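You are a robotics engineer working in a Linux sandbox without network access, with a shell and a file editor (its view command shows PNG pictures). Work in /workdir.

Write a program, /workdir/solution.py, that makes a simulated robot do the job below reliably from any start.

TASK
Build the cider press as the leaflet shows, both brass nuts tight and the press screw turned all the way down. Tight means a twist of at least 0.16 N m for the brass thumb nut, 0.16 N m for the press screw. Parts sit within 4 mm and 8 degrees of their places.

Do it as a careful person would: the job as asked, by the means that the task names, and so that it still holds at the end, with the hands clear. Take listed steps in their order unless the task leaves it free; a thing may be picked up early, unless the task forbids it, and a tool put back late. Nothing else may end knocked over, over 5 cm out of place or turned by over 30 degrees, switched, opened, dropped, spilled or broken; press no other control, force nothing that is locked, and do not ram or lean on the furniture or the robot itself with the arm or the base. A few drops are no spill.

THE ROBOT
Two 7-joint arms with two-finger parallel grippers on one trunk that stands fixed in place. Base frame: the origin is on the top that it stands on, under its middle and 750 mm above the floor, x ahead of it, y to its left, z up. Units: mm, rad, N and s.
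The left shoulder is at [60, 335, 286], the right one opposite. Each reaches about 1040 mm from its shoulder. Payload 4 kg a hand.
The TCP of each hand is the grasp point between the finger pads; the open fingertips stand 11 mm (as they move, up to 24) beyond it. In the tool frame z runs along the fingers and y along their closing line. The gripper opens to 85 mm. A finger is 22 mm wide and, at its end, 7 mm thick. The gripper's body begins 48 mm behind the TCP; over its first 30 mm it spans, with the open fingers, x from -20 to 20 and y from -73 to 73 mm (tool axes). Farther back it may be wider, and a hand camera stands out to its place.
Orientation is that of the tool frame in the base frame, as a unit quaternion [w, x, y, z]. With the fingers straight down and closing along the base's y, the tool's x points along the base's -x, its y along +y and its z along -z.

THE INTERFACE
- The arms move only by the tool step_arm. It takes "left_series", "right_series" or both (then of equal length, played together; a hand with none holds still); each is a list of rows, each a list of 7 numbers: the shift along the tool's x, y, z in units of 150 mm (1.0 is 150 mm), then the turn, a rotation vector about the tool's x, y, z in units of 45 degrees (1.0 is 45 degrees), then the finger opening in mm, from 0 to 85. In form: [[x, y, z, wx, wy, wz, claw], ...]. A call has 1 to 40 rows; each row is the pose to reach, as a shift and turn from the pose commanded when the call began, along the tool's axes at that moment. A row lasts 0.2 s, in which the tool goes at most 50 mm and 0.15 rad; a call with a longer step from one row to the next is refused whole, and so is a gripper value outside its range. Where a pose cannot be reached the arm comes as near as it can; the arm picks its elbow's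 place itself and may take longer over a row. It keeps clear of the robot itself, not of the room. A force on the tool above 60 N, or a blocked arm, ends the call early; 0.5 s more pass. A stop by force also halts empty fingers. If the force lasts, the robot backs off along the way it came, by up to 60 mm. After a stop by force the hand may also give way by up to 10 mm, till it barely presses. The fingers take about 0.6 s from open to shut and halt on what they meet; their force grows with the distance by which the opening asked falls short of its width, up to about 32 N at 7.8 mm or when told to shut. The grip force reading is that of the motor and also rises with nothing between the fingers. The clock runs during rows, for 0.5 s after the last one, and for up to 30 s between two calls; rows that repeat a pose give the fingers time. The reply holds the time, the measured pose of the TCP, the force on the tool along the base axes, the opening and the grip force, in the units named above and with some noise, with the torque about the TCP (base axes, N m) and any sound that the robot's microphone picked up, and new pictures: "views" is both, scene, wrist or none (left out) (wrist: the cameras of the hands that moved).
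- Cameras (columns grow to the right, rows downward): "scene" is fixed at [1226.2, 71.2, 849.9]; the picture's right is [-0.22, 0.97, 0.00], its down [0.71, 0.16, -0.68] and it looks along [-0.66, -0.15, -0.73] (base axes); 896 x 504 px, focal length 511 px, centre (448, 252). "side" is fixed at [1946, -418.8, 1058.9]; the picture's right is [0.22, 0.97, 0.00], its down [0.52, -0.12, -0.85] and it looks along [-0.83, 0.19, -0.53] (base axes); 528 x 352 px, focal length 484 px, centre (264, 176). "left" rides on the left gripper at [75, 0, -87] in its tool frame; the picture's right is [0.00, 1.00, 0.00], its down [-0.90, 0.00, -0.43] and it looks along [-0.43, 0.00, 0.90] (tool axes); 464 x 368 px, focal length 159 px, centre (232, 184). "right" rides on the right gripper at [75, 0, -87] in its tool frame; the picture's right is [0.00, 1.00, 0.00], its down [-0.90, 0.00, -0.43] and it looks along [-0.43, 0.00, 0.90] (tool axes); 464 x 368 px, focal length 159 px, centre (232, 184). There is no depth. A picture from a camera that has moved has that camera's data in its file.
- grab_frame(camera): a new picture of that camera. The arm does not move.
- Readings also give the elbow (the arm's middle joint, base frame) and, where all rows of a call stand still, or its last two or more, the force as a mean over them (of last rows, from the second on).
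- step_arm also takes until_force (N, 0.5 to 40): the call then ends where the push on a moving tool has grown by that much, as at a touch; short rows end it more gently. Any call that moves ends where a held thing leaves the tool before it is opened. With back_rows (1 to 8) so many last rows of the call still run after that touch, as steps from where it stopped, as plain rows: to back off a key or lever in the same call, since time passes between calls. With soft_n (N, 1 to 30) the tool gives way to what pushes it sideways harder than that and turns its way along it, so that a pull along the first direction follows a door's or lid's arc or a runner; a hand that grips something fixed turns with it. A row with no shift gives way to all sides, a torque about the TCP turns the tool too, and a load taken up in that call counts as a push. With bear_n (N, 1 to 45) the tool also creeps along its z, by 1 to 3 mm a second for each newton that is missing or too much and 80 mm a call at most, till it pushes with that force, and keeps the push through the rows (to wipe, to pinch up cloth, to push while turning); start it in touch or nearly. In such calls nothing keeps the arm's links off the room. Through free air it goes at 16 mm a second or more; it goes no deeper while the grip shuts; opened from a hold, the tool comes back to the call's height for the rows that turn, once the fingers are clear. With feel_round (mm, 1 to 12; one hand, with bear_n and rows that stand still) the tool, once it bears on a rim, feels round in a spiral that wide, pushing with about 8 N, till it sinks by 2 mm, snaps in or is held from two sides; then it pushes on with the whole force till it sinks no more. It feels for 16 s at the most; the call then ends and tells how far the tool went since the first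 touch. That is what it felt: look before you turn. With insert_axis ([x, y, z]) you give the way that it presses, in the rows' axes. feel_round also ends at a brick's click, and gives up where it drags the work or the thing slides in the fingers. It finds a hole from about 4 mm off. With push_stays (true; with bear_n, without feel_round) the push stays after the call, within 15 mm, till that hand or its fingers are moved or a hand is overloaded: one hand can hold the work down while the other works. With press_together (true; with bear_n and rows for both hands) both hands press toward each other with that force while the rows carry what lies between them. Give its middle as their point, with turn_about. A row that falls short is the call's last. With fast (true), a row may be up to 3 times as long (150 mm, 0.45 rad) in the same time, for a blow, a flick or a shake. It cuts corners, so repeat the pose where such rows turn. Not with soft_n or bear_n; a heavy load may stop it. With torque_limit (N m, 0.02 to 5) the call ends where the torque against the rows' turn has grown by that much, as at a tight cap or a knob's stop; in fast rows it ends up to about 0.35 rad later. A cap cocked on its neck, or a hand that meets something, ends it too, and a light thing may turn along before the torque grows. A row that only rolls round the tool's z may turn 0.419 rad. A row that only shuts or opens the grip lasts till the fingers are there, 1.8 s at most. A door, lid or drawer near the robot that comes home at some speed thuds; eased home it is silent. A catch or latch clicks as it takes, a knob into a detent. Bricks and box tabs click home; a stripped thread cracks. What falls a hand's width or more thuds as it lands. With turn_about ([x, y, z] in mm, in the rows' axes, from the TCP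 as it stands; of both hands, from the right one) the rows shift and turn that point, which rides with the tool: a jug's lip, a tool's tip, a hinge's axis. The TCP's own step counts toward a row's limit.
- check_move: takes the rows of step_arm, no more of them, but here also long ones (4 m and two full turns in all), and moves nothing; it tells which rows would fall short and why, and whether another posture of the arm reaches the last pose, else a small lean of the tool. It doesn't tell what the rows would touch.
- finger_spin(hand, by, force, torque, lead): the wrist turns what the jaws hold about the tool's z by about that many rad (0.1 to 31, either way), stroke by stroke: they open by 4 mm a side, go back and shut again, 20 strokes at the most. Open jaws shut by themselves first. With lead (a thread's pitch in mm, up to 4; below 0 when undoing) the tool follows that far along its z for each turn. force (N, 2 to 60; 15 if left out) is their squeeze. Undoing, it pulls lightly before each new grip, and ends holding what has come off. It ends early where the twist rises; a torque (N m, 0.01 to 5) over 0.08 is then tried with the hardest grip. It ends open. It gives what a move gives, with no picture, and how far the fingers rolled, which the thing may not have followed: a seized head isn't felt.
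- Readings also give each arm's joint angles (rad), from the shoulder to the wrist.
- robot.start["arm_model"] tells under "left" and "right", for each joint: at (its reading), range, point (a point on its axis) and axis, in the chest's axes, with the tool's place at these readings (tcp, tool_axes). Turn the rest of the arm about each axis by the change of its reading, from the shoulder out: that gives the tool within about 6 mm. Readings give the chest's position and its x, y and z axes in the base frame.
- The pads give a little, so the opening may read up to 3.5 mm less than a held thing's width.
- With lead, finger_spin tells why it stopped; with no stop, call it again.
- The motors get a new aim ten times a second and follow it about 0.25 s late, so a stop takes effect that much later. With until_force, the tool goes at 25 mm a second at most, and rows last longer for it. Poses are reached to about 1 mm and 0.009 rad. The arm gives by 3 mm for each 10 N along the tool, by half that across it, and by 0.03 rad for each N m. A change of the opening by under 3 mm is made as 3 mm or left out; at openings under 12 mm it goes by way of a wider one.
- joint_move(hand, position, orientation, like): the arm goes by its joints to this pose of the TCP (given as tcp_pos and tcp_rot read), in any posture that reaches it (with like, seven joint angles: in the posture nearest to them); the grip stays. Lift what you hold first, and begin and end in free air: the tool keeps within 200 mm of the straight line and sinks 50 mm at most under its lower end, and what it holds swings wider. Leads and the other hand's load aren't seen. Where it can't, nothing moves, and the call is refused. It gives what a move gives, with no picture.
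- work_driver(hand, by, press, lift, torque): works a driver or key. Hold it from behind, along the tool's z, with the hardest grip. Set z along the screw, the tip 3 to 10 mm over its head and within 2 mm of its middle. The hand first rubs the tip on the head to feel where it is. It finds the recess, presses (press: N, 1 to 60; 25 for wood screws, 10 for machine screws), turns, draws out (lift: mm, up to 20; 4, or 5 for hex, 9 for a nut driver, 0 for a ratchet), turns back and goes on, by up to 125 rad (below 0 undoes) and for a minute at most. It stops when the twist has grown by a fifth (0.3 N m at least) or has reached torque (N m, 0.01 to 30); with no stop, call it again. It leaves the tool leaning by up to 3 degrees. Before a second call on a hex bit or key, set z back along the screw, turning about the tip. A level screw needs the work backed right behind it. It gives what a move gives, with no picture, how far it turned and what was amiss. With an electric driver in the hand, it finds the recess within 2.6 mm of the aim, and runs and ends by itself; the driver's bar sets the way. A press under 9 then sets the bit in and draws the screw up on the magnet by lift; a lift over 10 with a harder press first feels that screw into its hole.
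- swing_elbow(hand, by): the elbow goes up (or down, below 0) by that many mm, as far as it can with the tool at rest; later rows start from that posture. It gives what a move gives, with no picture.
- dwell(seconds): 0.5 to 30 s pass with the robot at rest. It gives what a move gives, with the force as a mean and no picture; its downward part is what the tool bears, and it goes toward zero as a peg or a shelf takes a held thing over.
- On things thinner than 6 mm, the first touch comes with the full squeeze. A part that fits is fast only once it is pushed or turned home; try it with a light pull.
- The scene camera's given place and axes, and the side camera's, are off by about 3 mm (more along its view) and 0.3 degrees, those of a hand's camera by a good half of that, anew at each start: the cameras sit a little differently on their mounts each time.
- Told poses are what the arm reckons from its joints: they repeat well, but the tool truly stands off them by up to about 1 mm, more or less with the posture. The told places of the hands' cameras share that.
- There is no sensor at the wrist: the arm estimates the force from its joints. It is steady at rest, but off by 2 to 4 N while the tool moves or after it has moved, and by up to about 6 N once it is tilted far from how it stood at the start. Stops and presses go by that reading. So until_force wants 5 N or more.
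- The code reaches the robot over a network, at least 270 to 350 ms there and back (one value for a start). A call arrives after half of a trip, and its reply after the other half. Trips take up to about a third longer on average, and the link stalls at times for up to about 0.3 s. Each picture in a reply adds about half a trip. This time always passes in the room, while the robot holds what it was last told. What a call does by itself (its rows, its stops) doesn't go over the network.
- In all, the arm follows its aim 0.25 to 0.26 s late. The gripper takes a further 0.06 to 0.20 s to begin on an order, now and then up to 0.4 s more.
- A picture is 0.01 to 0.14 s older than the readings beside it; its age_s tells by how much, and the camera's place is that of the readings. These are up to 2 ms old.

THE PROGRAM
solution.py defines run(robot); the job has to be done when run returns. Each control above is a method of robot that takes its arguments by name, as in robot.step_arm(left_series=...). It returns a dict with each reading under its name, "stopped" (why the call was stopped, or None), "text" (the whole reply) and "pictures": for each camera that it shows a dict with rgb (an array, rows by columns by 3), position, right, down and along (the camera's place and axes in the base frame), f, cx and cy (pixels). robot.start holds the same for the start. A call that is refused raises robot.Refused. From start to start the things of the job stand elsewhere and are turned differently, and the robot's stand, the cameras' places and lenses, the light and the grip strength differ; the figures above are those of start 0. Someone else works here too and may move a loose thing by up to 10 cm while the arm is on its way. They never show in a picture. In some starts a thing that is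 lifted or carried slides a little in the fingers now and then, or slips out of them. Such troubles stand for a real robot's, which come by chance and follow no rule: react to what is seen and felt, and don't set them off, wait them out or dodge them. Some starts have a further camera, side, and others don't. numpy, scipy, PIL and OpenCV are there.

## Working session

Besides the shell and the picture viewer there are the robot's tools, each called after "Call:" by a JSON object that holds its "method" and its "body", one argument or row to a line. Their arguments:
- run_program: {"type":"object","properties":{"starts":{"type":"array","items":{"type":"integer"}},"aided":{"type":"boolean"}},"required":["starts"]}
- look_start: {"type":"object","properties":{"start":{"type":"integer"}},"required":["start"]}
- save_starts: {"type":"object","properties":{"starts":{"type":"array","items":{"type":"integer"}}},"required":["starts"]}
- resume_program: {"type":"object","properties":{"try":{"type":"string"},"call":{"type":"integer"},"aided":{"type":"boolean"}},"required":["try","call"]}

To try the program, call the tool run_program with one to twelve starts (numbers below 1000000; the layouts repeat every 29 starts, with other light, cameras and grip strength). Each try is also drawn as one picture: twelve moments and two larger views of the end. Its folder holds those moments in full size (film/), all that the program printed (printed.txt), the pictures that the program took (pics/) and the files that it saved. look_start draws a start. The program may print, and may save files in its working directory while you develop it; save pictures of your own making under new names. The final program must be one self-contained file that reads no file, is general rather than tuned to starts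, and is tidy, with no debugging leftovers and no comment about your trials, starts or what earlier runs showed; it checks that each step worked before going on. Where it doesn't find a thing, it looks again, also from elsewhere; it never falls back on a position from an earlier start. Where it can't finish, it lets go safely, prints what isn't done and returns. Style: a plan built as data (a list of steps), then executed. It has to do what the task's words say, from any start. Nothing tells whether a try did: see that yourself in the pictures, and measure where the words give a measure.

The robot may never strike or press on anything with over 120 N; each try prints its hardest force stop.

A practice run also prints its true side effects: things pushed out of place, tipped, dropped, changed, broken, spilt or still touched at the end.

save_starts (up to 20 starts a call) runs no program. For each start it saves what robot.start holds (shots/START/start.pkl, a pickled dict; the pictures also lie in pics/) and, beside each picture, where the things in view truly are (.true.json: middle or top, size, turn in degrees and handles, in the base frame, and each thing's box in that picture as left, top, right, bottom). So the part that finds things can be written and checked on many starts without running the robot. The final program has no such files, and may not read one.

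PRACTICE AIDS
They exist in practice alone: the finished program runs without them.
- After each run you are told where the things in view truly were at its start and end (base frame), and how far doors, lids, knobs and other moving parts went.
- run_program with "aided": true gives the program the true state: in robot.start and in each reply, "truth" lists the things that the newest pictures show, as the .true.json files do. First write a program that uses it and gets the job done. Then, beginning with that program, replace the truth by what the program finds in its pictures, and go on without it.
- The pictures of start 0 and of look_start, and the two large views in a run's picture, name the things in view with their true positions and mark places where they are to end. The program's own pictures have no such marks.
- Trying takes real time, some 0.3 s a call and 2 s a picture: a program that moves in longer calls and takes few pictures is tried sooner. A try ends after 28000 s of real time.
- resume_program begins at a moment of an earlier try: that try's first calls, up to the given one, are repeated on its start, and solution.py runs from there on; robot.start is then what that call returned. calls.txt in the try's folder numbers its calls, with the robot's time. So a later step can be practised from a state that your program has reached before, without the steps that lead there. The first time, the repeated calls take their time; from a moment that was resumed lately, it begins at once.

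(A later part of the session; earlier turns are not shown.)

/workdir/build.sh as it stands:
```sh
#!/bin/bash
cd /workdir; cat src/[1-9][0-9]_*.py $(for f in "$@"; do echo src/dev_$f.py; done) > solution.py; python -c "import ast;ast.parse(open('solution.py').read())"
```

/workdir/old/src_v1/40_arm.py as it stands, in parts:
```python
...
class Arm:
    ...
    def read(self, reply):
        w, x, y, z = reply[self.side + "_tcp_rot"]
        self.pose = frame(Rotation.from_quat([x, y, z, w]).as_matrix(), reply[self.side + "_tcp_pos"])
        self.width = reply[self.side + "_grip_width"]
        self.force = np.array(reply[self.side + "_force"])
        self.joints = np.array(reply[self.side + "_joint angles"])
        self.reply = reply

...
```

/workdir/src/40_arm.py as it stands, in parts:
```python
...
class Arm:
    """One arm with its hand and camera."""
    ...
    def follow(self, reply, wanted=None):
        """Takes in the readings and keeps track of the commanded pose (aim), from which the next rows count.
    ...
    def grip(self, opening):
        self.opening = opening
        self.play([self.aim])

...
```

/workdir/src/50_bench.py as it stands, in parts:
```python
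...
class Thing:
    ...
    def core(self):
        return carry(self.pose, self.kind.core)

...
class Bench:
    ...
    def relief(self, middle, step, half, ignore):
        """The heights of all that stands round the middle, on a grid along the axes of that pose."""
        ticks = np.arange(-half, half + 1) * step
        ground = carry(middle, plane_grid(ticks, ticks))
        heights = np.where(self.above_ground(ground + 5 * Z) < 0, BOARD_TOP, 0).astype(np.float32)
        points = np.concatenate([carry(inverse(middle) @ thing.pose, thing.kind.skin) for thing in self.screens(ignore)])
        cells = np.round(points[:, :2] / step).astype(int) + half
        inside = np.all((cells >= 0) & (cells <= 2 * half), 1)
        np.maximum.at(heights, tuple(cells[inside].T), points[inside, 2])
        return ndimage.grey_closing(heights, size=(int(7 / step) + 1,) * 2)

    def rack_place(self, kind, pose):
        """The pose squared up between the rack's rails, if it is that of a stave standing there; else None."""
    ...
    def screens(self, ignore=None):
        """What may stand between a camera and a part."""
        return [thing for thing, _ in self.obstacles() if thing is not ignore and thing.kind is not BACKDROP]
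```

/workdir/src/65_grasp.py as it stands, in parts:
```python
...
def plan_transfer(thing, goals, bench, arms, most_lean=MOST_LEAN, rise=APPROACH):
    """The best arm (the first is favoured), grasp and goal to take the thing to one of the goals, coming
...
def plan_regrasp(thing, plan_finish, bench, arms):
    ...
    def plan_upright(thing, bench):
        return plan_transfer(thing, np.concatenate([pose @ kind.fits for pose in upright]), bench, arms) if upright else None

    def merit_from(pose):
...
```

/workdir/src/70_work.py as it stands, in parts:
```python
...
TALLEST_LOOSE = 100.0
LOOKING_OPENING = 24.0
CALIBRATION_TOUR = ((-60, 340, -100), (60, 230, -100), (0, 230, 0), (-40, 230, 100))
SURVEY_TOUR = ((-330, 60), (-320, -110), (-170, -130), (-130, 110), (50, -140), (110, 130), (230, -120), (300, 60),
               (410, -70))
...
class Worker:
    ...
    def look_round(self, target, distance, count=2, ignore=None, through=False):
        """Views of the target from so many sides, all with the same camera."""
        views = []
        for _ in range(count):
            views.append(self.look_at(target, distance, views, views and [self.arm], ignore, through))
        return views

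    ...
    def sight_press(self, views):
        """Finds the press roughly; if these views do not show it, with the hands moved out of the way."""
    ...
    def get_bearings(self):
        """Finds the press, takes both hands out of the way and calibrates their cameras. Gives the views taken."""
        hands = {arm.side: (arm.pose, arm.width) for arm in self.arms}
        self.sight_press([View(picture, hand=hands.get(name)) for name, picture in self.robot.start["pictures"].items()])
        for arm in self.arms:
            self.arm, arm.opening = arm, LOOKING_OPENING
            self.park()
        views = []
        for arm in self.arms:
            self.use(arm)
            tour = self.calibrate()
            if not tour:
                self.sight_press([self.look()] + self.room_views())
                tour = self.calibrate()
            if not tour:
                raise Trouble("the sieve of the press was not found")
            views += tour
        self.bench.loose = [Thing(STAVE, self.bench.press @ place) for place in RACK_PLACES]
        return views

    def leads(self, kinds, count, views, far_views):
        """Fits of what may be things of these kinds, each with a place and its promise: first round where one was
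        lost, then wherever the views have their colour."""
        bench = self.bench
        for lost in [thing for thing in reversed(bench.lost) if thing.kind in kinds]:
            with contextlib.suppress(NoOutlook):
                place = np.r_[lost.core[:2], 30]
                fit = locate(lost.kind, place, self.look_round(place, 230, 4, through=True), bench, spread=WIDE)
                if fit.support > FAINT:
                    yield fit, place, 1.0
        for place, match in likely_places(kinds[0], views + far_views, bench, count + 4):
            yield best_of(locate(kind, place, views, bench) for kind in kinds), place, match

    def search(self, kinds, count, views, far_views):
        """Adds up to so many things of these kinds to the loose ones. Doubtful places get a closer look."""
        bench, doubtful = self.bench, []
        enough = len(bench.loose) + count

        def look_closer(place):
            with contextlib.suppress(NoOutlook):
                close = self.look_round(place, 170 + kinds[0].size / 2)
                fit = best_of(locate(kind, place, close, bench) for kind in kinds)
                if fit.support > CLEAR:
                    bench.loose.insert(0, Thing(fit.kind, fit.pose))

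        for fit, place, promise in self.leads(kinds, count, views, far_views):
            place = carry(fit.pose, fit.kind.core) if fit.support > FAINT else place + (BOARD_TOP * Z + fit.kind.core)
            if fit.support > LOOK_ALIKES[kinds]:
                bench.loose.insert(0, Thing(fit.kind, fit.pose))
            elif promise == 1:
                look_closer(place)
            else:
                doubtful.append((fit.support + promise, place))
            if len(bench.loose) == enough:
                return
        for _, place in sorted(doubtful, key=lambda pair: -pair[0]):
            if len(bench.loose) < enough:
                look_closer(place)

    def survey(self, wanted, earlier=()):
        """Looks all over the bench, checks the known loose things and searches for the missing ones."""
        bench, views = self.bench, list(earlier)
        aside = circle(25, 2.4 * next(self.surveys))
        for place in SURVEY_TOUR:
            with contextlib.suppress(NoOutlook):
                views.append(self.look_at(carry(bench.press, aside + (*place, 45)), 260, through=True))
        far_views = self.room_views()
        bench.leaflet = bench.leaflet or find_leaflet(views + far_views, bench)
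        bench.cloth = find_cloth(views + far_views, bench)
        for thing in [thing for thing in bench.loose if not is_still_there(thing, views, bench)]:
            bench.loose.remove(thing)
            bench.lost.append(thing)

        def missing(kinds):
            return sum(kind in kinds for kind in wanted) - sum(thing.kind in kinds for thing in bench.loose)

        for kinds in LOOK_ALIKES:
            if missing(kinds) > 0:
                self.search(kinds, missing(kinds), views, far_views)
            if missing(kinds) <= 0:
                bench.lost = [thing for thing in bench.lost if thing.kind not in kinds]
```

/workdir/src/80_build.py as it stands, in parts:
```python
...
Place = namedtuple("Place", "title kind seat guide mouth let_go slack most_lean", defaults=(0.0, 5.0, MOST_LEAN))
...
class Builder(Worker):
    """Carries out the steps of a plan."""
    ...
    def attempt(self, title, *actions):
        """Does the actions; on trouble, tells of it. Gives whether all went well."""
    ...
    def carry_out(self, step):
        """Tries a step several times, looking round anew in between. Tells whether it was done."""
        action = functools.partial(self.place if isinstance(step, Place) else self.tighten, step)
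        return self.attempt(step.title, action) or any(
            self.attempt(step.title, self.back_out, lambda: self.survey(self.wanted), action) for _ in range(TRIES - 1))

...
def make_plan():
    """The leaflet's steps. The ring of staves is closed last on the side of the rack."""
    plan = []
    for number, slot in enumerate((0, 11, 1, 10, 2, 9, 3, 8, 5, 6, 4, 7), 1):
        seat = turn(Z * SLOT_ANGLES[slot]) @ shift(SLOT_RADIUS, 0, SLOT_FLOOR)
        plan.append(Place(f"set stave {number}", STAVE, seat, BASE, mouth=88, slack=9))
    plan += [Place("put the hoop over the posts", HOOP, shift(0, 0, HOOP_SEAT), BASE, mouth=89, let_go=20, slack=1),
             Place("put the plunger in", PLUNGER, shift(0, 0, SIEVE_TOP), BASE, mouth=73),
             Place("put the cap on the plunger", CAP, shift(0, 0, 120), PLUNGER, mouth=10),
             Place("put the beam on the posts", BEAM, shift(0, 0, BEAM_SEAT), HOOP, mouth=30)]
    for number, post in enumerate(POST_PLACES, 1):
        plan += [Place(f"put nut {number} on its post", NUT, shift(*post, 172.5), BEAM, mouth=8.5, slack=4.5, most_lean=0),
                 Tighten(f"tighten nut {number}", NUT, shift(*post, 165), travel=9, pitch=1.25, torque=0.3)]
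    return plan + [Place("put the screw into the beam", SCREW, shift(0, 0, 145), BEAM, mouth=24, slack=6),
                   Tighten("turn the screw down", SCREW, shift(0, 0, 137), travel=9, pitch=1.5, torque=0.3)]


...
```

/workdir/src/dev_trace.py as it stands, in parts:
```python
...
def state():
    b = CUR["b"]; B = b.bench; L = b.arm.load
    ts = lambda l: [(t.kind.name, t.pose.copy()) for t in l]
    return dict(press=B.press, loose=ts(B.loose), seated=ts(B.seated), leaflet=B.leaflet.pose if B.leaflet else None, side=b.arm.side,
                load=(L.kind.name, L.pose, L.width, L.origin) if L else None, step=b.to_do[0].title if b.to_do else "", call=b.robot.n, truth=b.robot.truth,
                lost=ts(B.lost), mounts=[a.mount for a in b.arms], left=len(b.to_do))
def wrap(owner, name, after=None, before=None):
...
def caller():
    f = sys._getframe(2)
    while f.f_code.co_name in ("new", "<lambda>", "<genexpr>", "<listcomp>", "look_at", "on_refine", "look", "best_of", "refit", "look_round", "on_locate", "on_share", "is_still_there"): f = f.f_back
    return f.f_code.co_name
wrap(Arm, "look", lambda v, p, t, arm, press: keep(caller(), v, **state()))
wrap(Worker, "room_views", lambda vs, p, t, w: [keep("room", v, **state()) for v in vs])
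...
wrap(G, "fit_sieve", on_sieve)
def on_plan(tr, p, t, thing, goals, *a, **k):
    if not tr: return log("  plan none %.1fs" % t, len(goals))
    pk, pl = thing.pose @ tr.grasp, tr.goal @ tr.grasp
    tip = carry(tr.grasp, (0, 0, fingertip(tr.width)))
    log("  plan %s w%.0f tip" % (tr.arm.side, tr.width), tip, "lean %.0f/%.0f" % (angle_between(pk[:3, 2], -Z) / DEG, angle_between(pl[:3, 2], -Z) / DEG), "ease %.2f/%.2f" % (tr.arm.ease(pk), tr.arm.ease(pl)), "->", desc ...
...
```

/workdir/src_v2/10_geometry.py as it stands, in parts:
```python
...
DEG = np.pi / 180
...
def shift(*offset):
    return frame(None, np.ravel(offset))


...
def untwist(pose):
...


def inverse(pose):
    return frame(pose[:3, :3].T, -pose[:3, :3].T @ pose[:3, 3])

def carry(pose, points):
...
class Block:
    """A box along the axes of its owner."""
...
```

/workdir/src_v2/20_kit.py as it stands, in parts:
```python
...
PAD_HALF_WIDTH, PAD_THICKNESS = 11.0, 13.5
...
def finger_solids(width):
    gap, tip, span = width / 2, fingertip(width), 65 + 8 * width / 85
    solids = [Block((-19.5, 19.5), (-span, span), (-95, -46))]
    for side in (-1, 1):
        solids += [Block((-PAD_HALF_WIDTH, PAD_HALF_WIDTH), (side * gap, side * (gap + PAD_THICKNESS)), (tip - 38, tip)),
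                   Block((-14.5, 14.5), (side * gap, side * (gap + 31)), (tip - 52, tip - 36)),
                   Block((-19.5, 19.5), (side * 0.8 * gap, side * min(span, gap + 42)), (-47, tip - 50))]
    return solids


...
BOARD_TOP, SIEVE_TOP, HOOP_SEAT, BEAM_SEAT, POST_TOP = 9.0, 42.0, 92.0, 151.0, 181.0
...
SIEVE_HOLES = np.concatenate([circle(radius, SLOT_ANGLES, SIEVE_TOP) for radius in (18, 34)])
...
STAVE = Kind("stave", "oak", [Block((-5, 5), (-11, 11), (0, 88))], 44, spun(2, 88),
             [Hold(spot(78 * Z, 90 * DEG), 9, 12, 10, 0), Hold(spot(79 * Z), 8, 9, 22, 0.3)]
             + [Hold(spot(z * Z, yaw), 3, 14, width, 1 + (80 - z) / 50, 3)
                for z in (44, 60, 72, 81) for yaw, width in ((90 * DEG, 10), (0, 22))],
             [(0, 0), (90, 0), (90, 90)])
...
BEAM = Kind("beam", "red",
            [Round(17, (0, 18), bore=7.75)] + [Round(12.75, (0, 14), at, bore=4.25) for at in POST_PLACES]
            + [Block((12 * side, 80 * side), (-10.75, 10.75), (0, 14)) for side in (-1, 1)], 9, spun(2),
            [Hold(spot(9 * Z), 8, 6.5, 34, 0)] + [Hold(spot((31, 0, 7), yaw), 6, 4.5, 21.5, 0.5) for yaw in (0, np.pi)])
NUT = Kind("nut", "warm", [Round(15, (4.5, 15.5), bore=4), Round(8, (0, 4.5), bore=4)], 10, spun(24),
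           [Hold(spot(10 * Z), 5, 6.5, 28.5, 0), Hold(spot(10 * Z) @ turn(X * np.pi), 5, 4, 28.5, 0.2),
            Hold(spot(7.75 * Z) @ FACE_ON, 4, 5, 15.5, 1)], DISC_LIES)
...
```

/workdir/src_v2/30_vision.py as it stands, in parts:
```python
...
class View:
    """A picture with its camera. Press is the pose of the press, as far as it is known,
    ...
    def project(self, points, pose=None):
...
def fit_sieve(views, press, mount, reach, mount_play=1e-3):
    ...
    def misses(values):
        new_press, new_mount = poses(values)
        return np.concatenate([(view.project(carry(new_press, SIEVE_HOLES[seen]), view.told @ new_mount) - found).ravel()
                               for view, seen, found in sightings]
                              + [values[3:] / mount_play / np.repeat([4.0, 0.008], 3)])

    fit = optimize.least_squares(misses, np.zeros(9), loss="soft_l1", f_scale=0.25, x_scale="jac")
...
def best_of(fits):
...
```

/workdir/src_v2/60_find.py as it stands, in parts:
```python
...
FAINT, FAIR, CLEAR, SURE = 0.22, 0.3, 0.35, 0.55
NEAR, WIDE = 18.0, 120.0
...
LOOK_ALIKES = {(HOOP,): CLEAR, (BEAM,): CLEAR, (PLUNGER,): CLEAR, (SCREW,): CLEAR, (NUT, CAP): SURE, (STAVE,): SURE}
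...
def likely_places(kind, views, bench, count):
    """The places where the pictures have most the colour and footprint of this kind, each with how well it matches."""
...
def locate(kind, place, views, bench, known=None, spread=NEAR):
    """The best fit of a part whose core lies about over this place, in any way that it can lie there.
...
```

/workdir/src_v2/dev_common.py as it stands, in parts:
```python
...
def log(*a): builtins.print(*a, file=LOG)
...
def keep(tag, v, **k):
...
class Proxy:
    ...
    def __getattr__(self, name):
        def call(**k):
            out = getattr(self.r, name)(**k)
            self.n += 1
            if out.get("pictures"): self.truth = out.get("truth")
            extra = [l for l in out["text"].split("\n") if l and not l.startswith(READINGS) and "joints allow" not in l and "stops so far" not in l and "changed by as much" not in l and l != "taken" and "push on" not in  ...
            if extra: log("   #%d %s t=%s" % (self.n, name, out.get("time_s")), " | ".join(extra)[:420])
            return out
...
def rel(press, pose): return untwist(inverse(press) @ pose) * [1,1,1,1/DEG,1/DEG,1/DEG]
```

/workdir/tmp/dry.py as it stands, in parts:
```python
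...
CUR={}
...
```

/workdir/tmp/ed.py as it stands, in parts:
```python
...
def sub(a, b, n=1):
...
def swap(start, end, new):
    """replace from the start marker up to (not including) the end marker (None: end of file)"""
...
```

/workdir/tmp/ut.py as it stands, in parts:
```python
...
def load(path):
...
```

```bash
cd /workdir/tmp; python - <<'E'
from ed import *
swap('    def leads(self, kinds','    def survey(self','''    def leads(self, kinds, count, views, far_views):
        """Fits of what may be things of these kinds, each with a place and its promise: first round where one was
        lost, then wherever the views have their colour."""
        bench = self.bench
        for lost in [thing for thing in reversed(bench.lost) if thing.kind in kinds]:
            with contextlib.suppress(NoOutlook):
                place = np.r_[lost.core[:2], 30]
                fit = locate(lost.kind, place, self.look_round(place, 230, 4, through=True), bench, spread=WIDE)
                if fit.support > FAINT:
                    yield fit, place, GREAT_PROMISE
        for place, match in likely_places(kinds[0], views + far_views, bench, count + 4):
            yield best_of(locate(kind, place, views, bench) for kind in kinds), place, match

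    def search(self, kinds, count, views, far_views):
        """Adds up to so many things of these kinds to the loose ones. Doubtful places get a closer look:
        at once if they promise much, else after all leads."""
        bench, doubtful = self.bench, []
        enough = len(bench.loose) + count

        def look_closer(place):
            with contextlib.suppress(NoOutlook):
                close = self.look_round(place, 170 + kinds[0].size / 2)
                fit = best_of(locate(kind, place, close, bench) for kind in kinds)
                if fit.support > CLEAR:
                    bench.loose.insert(0, Thing(fit.kind, fit.pose))

        for fit, place, promise in self.leads(kinds, count, views, far_views):
            place = carry(fit.pose, fit.kind.core) if fit.support > FAINT else place + (BOARD_TOP * Z + fit.kind.core)
            if fit.support > LOOK_ALIKES[kinds]:
                bench.loose.insert(0, Thing(fit.kind, fit.pose))
            elif promise >= GREAT_PROMISE:
                look_closer(place)
            else:
                doubtful.append((fit.support + promise, place))
            if len(bench.loose) == enough:
                return
        for _, place in sorted(doubtful, key=lambda pair: -pair[0]):
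            if len(bench.loose) < enough:
                look_closer(place)

''')
sub("LOOKING_OPENING = 24.0\n","LOOKING_OPENING = 24.0\nGREAT_PROMISE = 1.0\n")
sub('''        solids += [Block((-PAD_HALF_WIDTH, PAD_HALF_WIDTH), (side * gap, side * (gap + PAD_THICKNESS)), (tip - 38, tip)),
''','''        pad = (side * gap, side * (gap + PAD_THICKNESS))
        solids += [Block((-PAD_HALF_WIDTH, PAD_HALF_WIDTH), pad, (tip - 38, tip)),
''')
sub('''        return np.concatenate([(view.project(carry(new_press, SIEVE_HOLES[seen]), view.told @ new_mount) - found).ravel()
                               for view, seen, found in sightings]
                              + [values[3:] / mount_play / np.repeat([4.0, 0.008], 3)])
''','''        pixels = [view.project(carry(new_press, SIEVE_HOLES[seen]), view.told @ new_mount) - found
                  for view, seen, found in sightings]
        return np.r_[np.concatenate(pixels).ravel(), values[3:] / mount_play / np.repeat([4.0, 0.008], 3)]
''')
sub('''        points = np.concatenate([carry(inverse(middle) @ thing.pose, thing.kind.skin) for thing in self.screens(ignore)])
''','''        skins = [carry(thing.pose, thing.kind.skin) for thing in self.screens(ignore)]
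        points = carry(inverse(middle), np.concatenate(skins))
''')
sub('''        return plan_transfer(thing, np.concatenate([pose @ kind.fits for pose in upright]), bench, arms) if upright else None
''','''        goals = [pose @ fit for pose in upright for fit in kind.fits]
        return plan_transfer(thing, np.array(goals), bench, arms) if goals else None
''')
sub('''        hands = {arm.side: (arm.pose, arm.width) for arm in self.arms}
        self.sight_press([View(picture, hand=hands.get(name)) for name, picture in self.robot.start["pictures"].items()])
''','''        hands, pictures = {arm.side: (arm.pose, arm.width) for arm in self.arms}, self.robot.start["pictures"]
        self.sight_press([View(pictures[name], hand=hands.get(name)) for name in pictures])
''')
sub('''        plan += [Place(f"put nut {number} on its post", NUT, shift(*post, 172.5), BEAM, mouth=8.5, slack=4.5, most_lean=0),
''','''        plan += [Place(f"put nut {number} on", NUT, shift(*post, 172.5), BEAM, mouth=8.5, slack=4.5, most_lean=0),
''')
E
cat > ../src/dev_drop.py <<'E'

import random
DROP = dict(chance=lambda b, kind: 0.0, count=0, row=None, rows=(1, 26))
_pick_up, _play = Builder.pick_up, Arm.play
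def pick_up(self, thing, transfer):
    DROP["row"] = random.randint(*DROP["rows"]) if random.random() < DROP["chance"](self, thing.kind) else None
    _pick_up(self, thing, transfer)
def play(arm, poses, views="none", **options):
    k = DROP["row"]
    if k is None or not arm.load or options.get("until_force") == 7 or len(poses) < 2: return _play(arm, poses, views, **options)
    if k >= len(poses):
        DROP["row"] -= len(poses); return _play(arm, poses, views, **options)
    DROP["row"] = None; DROP["count"] += 1
    poses = poses[:k + 3]
    rows = [[*(m[:3] / 150).tolist(), *(m[3:] / (45 * DEG)).tolist(), 0.0 if i < k else arm.load.width + 8] for i, m in enumerate(untwist(inverse(arm.aim) @ p) for p in poses)]
    log("  DROP", arm.load.kind.name, "row", k, rel(CUR["b"].bench.press, poses[min(k, len(poses) - 1)] @ arm.load.pose)[:3])
    arm.follow(arm.robot.step_arm(views="none", **{arm.side + "_series": rows}))
    arm.grip(0)
Builder.pick_up, Arm.play = pick_up, play
random.seed()
E
cat > ../src/dev_staves.py <<'E'
def trial(b):
    n = len(b.to_do)
    DROP["chance"] = lambda b, kind: 0.3 * (DROP["count"] < 3)
    rest = b.to_do[12:]
    b.attempt("take stock", lambda: b.survey(b.wanted, b.get_bearings()))
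    while len(b.to_do) > len(rest):
        if not b.carry_out(b.to_do[0]): break
        b.to_do.pop(0)
        if DROP["count"] >= 3 and all(b.bench.rack_place(t.kind, t.pose) is not None for t in b.bench.loose if t.kind is STAVE) and sum(t.kind is STAVE for t in b.bench.loose) == len(b.to_do) - len(rest): log("ALL RECOVERED"); break
    b.attempt("away", b.back_out, b.park)
E
python - <<'E'
s=open('/workdir/src/dev_trace.py').read()
s=s.replace('wrap(Arm, "look", lambda v, p, t, arm, press: keep(caller(), v, **state()))','wrap(Arm, "look", lambda v, p, t, arm, press: keep(caller(), v, **state()) if caller() not in ("calibrate", "place", "is_seated") or CUR.get("all") else None)')
s=s.replace('''def on_plan(tr, p, t, thing, goals, *a, **k):
''','''def on_plan(tr, p, t, thing, goals, *a, **k):
    if thing not in CUR["b"].bench.loose + CUR["b"].bench.seated: return
''')
open('/workdir/src/dev_trace.py','w').write(s)
c=open('/workdir/src/dev_common.py').read()
c=c.replace('''and l != "taken"''','''and "hardest press" not in l and l != "taken"''')
open('/workdir/src/dev_common.py','w').write(c)
E
cd ..; awk 'length>120{print FILENAME": "FNR": "length}' src/[1-9]*.py; ./build.sh common trace drop staves; cd tmp; timeout 100 python dry.py screw 3 4
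```

```text
3   screw(-147,-33,32 t91 a-1) l w18 z55.0 1/0 e1.00/1.00 > screw(240,-10,33 t90 a45) l w54 z48.6 43/47 e1.00/1.00 15s
ok 1.0 bad 0.0 moves 2.0
travel cpu 7.445613861083984
```

Call:
{"method": "run_program", "body": {
  "starts": [0,1,2,3,5,8]
}}

```text
start 0: the program ran to its end; ended at 1050 s after 435 calls; force stops 0; side effects: none; picture: runs/025_start0/film.png
truly, at the start (base frame, mm): oak stave middle [283.0, -304.0, 53.0], turned 45.0 degrees; oak stave middle [313.0, -274.0, 53.0], turned 45.0 degrees; oak stave middle [342.0, -245.0, 53.0], turned 45.0 degrees; oak stave middle [372.0, -215.0, 53.0], turned 45.0 degrees; oak stave middle [241.0, -262.0, 53.0], turned 45.0 degrees; oak stave middle [270.0, -232.0, 53.0], turned 45.0 degrees; oak stave middle [300.0, -202.0, 53.0], turned 45.0 degrees; oak stave middle [330.0, -172.0, 53.0], turned 45.0 degrees; oak stave middle [198.0, -219.0, 53.0], turned 45.0 degrees; oak stave middle [228.0, -189.0, 53.0], turned 45.0 degrees; oak stave middle [257.0, -160.0, 53.0], turned 45.0 degrees; oak stave middle [287.0, -130.0, 53.0], turned 45.0 degrees; iron hoop middle [635.0, 235.0, 17.0], turned 45.0 degrees; oak plunger middle [322.0, -60.0, 53.0], turned 45.0 degrees; thrust cap middle [792.0, 101.0, 17.0], turned 62.0 degrees; press beam middle [716.0, 154.0, 18.0], turned 45.0 degrees
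truly, at the end (base frame, mm): oak stave middle [283.0, -304.0, 53.0], turned 45.0 degrees; oak stave middle [313.0, -274.0, 53.0], turned 45.0 degrees; oak stave middle [538.0, 11.0, 71.0], turned -180.0 degrees; oak stave middle [511.0, 56.0, 71.0], turned 60.0 degrees; oak stave middle [241.0, -262.0, 53.0], turned 45.0 degrees; oak stave middle [270.0, -232.0, 53.0], turned 45.0 degrees; oak stave middle [300.0, -202.0, 53.0], turned 45.0 degrees; oak stave middle [530.0, 37.0, 71.0], turned 30.0 degrees; oak stave middle [198.0, -219.0, 53.0], turned 45.0 degrees; oak stave middle [228.0, -189.0, 53.0], turned 45.0 degrees; oak stave middle [257.0, -160.0, 53.0], turned 45.0 degrees; oak stave middle [485.0, 64.0, 71.0], turned 90.0 degrees; iron hoop middle [635.0, 235.0, 17.0], turned 45.0 degrees; oak plunger middle [322.0, -60.0, 53.0], turned 45.0 degrees; thrust cap middle [792.0, 101.0, 17.0], turned 62.0 degrees; press beam middle [716.0, 154.0, 18.0], turned 45.0 degrees
set stave 1: the stave slipped out of the fingers
set stave 4: the stave slipped out of the fingers
set stave 4: the fingers did not shut on the stave as they should
set stave 4: the left arm fell short of its pose
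set stave 4: the stave slipped out of the fingers
Not done: set stave 5; set stave 6

start 1: the program ran to its end; ended at 1625 s after 649 calls; force stops 0; side effects: none; picture: runs/025_start1/film.png
truly, at the start (base frame, mm): oak stave middle [283.0, -233.0, 53.0], turned 45.0 degrees; oak stave middle [313.0, -204.0, 53.0], turned 45.0 degrees; oak stave middle [342.0, -174.0, 53.0], turned 45.0 degrees; oak stave middle [372.0, -144.0, 53.0], turned 45.0 degrees; oak stave middle [240.0, -191.0, 53.0], turned 45.0 degrees; oak stave middle [270.0, -161.0, 53.0], turned 45.0 degrees; oak stave middle [300.0, -132.0, 53.0], turned 45.0 degrees; oak stave middle [330.0, -102.0, 53.0], turned 45.0 degrees; oak stave middle [198.0, -148.0, 53.0], turned 45.0 degrees; oak stave middle [228.0, -119.0, 53.0], turned 45.0 degrees; oak stave middle [257.0, -89.0, 53.0], turned 45.0 degrees; oak stave middle [287.0, -59.0, 53.0], turned 45.0 degrees; iron hoop middle [635.0, 305.0, 17.0], turned 45.0 degrees; oak plunger middle [322.0, 11.0, 53.0], turned 45.0 degrees; thrust cap middle [693.0, 120.0, 17.0], turned 45.0 degrees; press beam middle [716.0, 225.0, 18.0], turned 45.0 degrees
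truly, at the end (base frame, mm): oak stave middle [283.0, -233.0, 53.0], turned 45.0 degrees; oak stave middle [313.0, -204.0, 53.0], turned 45.0 degrees; oak stave middle [378.0, -77.0, 14.0], turned -136.0 degrees; oak stave middle [511.0, 127.0, 71.0], turned 60.0 degrees; oak stave middle [240.0, -191.0, 53.0], turned 45.0 degrees; oak stave middle [270.0, -161.0, 53.0], turned 45.0 degrees; oak stave middle [300.0, -131.0, 53.0], turned 45.0 degrees; oak stave middle [530.0, 108.0, 71.0], turned 30.0 degrees; oak stave middle [198.0, -149.0, 53.0], turned 45.0 degrees; oak stave middle [228.0, -119.0, 53.0], turned 45.0 degrees; oak stave middle [257.0, -89.0, 53.0], turned 45.0 degrees; oak stave middle [485.0, 134.0, 71.0], turned 90.0 degrees; iron hoop middle [635.0, 305.0, 17.0], turned 45.0 degrees; oak plunger middle [322.0, 11.0, 53.0], turned 45.0 degrees; thrust cap middle [693.0, 120.0, 17.0], turned 45.0 degrees; press beam middle [716.0, 225.0, 18.0], turned 45.0 degrees
set stave 3: the stave slipped out of the fingers
set stave 3: the stave does not go in
set stave 3: the stave slipped out of the fingers
set stave 3: the stave slipped out of the fingers
set stave 3: there is no way to take the stave
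set stave 3: the stave does not go in
Not done: set stave 3; set stave 4

start 2: the program ran to its end; ended at 889 s after 338 calls; force stops 0; side effects: none; picture: runs/025_start2/film.png
truly, at the start (base frame, mm): oak stave middle [283.0, -304.0, 53.0], turned 45.0 degrees; oak stave middle [313.0, -274.0, 53.0], turned 45.0 degrees; oak stave middle [342.0, -245.0, 53.0], turned 45.0 degrees; oak stave middle [372.0, -215.0, 53.0], turned 45.0 degrees; oak stave middle [241.0, -262.0, 53.0], turned 45.0 degrees; oak stave middle [270.0, -232.0, 53.0], turned 45.0 degrees; oak stave middle [300.0, -202.0, 53.0], turned 45.0 degrees; oak stave middle [330.0, -172.0, 53.0], turned 45.0 degrees; oak stave middle [198.0, -219.0, 53.0], turned 45.0 degrees; oak stave middle [228.0, -189.0, 53.0], turned 45.0 degrees; oak stave middle [257.0, -160.0, 53.0], turned 45.0 degrees; oak stave middle [287.0, -130.0, 53.0], turned 45.0 degrees; iron hoop middle [635.0, 235.0, 17.0], turned 45.0 degrees; oak plunger middle [322.0, -60.0, 53.0], turned 45.0 degrees; thrust cap middle [674.0, -33.0, 14.0], turned -143.0 degrees; press beam middle [716.0, 154.0, 18.0], turned 45.0 degrees
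truly, at the end (base frame, mm): oak stave middle [283.0, -304.0, 53.0], turned 45.0 degrees; oak stave middle [439.0, 37.0, 71.0], turned -30.0 degrees; oak stave middle [538.0, 11.0, 71.0], turned 180.0 degrees; oak stave middle [511.0, 57.0, 71.0], turned 60.0 degrees; oak stave middle [241.0, -262.0, 53.0], turned 45.0 degrees; oak stave middle [270.0, -232.0, 53.0], turned 45.0 degrees; oak stave middle [458.0, 56.0, 71.0], turned -60.0 degrees; oak stave middle [530.0, 38.0, 71.0], turned 30.0 degrees; oak stave middle [198.0, -219.0, 53.0], turned 45.0 degrees; oak stave middle [228.0, -189.0, 53.0], turned 45.0 degrees; oak stave middle [530.0, -16.0, 71.0], turned 150.0 degrees; oak stave middle [485.0, 64.0, 71.0], turned 90.0 degrees; iron hoop middle [635.0, 235.0, 17.0], turned 45.0 degrees; oak plunger middle [322.0, -60.0, 53.0], turned 45.0 degrees; thrust cap middle [674.0, -33.0, 13.0], turned -143.0 degrees; press beam middle [716.0, 154.0, 18.0], turned 45.0 degrees
set stave 1: the stave slipped out of the fingers
set stave 4: the stave slipped out of the fingers
set stave 7: the stave slipped out of the fingers
Not done: set stave 8; set stave 9

start 3: the program ran to its end; ended at 1381 s after 461 calls; force stops 0; side effects: none; picture: runs/025_start3/film.png
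truly, at the start (base frame, mm): oak stave middle [247.0, -269.0, 53.0], turned 45.0 degrees; oak stave middle [277.0, -239.0, 53.0], turned 45.0 degrees; oak stave middle [307.0, -209.0, 53.0], turned 45.0 degrees; oak stave middle [337.0, -180.0, 53.0], turned 45.0 degrees; oak stave middle [205.0, -226.0, 53.0], turned 45.0 degrees; oak stave middle [235.0, -197.0, 53.0], turned 45.0 degrees; oak stave middle [264.0, -167.0, 53.0], turned 45.0 degrees; oak stave middle [294.0, -137.0, 53.0], turned 45.0 degrees; oak stave middle [163.0, -184.0, 53.0], turned 45.0 degrees; oak stave middle [192.0, -154.0, 53.0], turned 45.0 degrees; oak stave middle [222.0, -124.0, 53.0], turned 45.0 degrees; oak stave middle [252.0, -95.0, 53.0], turned 45.0 degrees; iron hoop middle [600.0, 270.0, 17.0], turned 45.0 degrees; oak plunger middle [286.0, -25.0, 53.0], turned 45.0 degrees; thrust cap middle [707.0, 89.0, 17.0], turned -37.0 degrees; press beam middle [680.0, 190.0, 18.0], turned 45.0 degrees
truly, at the end (base frame, mm): oak stave middle [247.0, -269.0, 53.0], turned 45.0 degrees; oak stave middle [277.0, -239.0, 53.0], turned 45.0 degrees; oak stave middle [307.0, -209.0, 53.0], turned 45.0 degrees; oak stave middle [475.0, 92.0, 71.0], turned 60.0 degrees; oak stave middle [205.0, -226.0, 53.0], turned 45.0 degrees; oak stave middle [235.0, -197.0, 53.0], turned 45.0 degrees; oak stave middle [264.0, -167.0, 53.0], turned 45.0 degrees; oak stave middle [495.0, 72.0, 71.0], turned 30.0 degrees; oak stave middle [163.0, -184.0, 53.0], turned 45.0 degrees; oak stave middle [192.0, -154.0, 53.0], turned 45.0 degrees; oak stave middle [222.0, -124.0, 53.0], turned 45.0 degrees; oak stave middle [347.0, -100.0, 14.0], turned -152.0 degrees; iron hoop middle [600.0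, 270.0, 17.0], turned 45.0 degrees; oak plunger middle [286.0, -25.0, 53.0], turned 45.0 degrees; thrust cap middle [707.0, 89.0, 17.0], turned -37.0 degrees; press beam middle [680.0, 189.0, 18.0], turned 45.0 degrees
set stave 3: the stave slipped out of the fingers
set stave 3: the stave is no longer where it was
set stave 3: the stave slipped out of the fingers
set stave 3: the stave slipped out of the fingers
set stave 3: the stave could not be stood upright
set stave 3: there is no way to take the stave
Not done: set stave 3; set stave 4

start 5: the program ran to its end; ended at 1794 s after 728 calls; force stops 0; side effects: none; picture: runs/025_start5/film.png
truly, at the start (base frame, mm): oak stave middle [283.0, -304.0, 53.0], turned 45.0 degrees; oak stave middle [313.0, -274.0, 53.0], turned 45.0 degrees; oak stave middle [342.0, -245.0, 53.0], turned 45.0 degrees; oak stave middle [372.0, -215.0, 53.0], turned 45.0 degrees; oak stave middle [241.0, -262.0, 53.0], turned 45.0 degrees; oak stave middle [270.0, -232.0, 53.0], turned 45.0 degrees; oak stave middle [300.0, -202.0, 53.0], turned 45.0 degrees; oak stave middle [330.0, -172.0, 53.0], turned 45.0 degrees; oak stave middle [198.0, -219.0, 53.0], turned 45.0 degrees; oak stave middle [228.0, -189.0, 53.0], turned 45.0 degrees; oak stave middle [257.0, -160.0, 53.0], turned 45.0 degrees; oak stave middle [287.0, -130.0, 53.0], turned 45.0 degrees; iron hoop middle [635.0, 235.0, 17.0], turned 45.0 degrees; oak plunger middle [322.0, -60.0, 53.0], turned 45.0 degrees; thrust cap middle [728.0, 22.0, 14.0], turned -57.0 degrees; press beam middle [716.0, 154.0, 18.0], turned 45.0 degrees
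truly, at the end (base frame, mm): oak stave middle [458.0, -35.0, 71.0], turned 58.0 degrees; oak stave middle [438.0, 37.0, 71.0], turned -30.0 degrees; oak stave middle [537.0, 11.0, 71.0], turned -180.0 degrees; oak stave middle [511.0, 57.0, 71.0], turned 60.0 degrees; oak stave middle [342.0, -244.0, 53.0], turned -135.0 degrees; oak stave middle [511.0, -34.0, 71.0], turned 120.0 degrees; oak stave middle [458.0, 56.0, 71.0], turned -60.0 degrees; oak stave middle [531.0, 37.0, 71.0], turned 30.0 degrees; oak stave middle [198.0, -219.0, 53.0], turned 45.0 degrees; oak stave middle [439.0, -15.0, 71.0], turned 30.0 degrees; oak stave middle [530.0, -15.0, 71.0], turned 150.0 degrees; oak stave middle [484.0, 64.0, 71.0], turned 90.0 degrees; iron hoop middle [635.0, 235.0, 17.0], turned 45.0 degrees; oak plunger middle [322.0, -60.0, 53.0], turned 45.0 degrees; thrust cap middle [728.0, 21.0, 14.0], turned -57.0 degrees; press beam middle [715.0, 155.0, 18.0], turned 45.0 degrees
set stave 1: the stave slipped out of the fingers
set stave 10: the stave slipped out of the fingers
set stave 10: the stave slipped out of the fingers
set stave 10: the left arm fell short of its pose
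set stave 10: the stave does not go in
set stave 10: the stave does not go in
set stave 10: the stave is no longer where it was
Not done: set stave 10; set stave 11

start 8: the program ran to its end; ended at 1277 s after 524 calls; force stops 0; side effects: none; picture: runs/025_start8/film.png
truly, at the start (base frame, mm): oak stave middle [283.0, -304.0, 53.0], turned 45.0 degrees; oak stave middle [313.0, -274.0, 53.0], turned 45.0 degrees; oak stave middle [342.0, -245.0, 53.0], turned 45.0 degrees; oak stave middle [372.0, -215.0, 53.0], turned 45.0 degrees; oak stave middle [241.0, -262.0, 53.0], turned 45.0 degrees; oak stave middle [270.0, -232.0, 53.0], turned 45.0 degrees; oak stave middle [300.0, -202.0, 53.0], turned 45.0 degrees; oak stave middle [330.0, -172.0, 53.0], turned 45.0 degrees; oak stave middle [198.0, -219.0, 53.0], turned 45.0 degrees; oak stave middle [228.0, -189.0, 53.0], turned 45.0 degrees; oak stave middle [257.0, -160.0, 53.0], turned 45.0 degrees; oak stave middle [287.0, -130.0, 53.0], turned 45.0 degrees; iron hoop middle [635.0, 235.0, 17.0], turned 45.0 degrees; oak plunger middle [322.0, -60.0, 53.0], turned 45.0 degrees; thrust cap middle [690.0, 24.0, 17.0], turned -43.0 degrees; press beam middle [716.0, 154.0, 18.0], turned 45.0 degrees
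truly, at the end (base frame, mm): oak stave middle [283.0, -304.0, 53.0], turned 45.0 degrees; oak stave middle [366.0, -101.0, 53.0], turned 7.0 degrees; oak stave middle [537.0, 11.0, 71.0], turned -180.0 degrees; oak stave middle [510.0, 57.0, 71.0], turned -120.0 degrees; oak stave middle [241.0, -262.0, 53.0], turned 45.0 degrees; oak stave middle [270.0, -232.0, 53.0], turned 45.0 degrees; oak stave middle [457.0, 57.0, 71.0], turned -60.0 degrees; oak stave middle [530.0, 37.0, 71.0], turned 30.0 degrees; oak stave middle [198.0, -219.0, 53.0], turned 45.0 degrees; oak stave middle [228.0, -189.0, 53.0], turned 45.0 degrees; oak stave middle [530.0, -15.0, 71.0], turned 150.0 degrees; oak stave middle [484.0, 63.0, 71.0], turned 90.0 degrees; iron hoop middle [635.0, 235.0, 17.0], turned 45.0 degrees; oak plunger middle [322.0, -60.0, 53.0], turned 45.0 degrees; thrust cap middle [690.0, 24.0, 17.0], turned -43.0 degrees; press beam middle [716.0, 154.0, 18.0], turned 45.0 degrees
set stave 1: the stave slipped out of the fingers
set stave 6: the stave slipped out of the fingers
set stave 7: the stave slipped out of the fingers
set stave 7: the stave is no longer where it was
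set stave 7: the stave is no longer where it was
set stave 7: the stave is no longer where it was
set stave 7: the stave is no longer where it was
set stave 7: the stave is no longer where it was
Not done: set stave 7; set stave 8
```

```bash
cd /workdir && ls && ls runs | tail -12 && wc -l src/*.py
```

```text
build.sh
old
pics
runs
shots
solution.py
src
src_v1
src_v2
start0
tmp
023_start67
023_start68
024_start10
024_start17
024_start24
024_start9
025_start0
025_start1
025_start2
025_start3
025_start5
025_start8
   214 src/10_geometry.py
   134 src/20_kit.py
   292 src/30_vision.py
   201 src/40_arm.py
    89 src/50_bench.py
   219 src/60_find.py
   154 src/65_grasp.py
   222 src/70_work.py
   295 src/80_build.py
    29 src/dev_common.py
    20 src/dev_drop.py
    25 src/dev_dropdata.py
    32 src/dev_kin.py
    10 src/dev_staves.py
    22 src/dev_survey.py
    94 src/dev_trace.py
  2052 total
```

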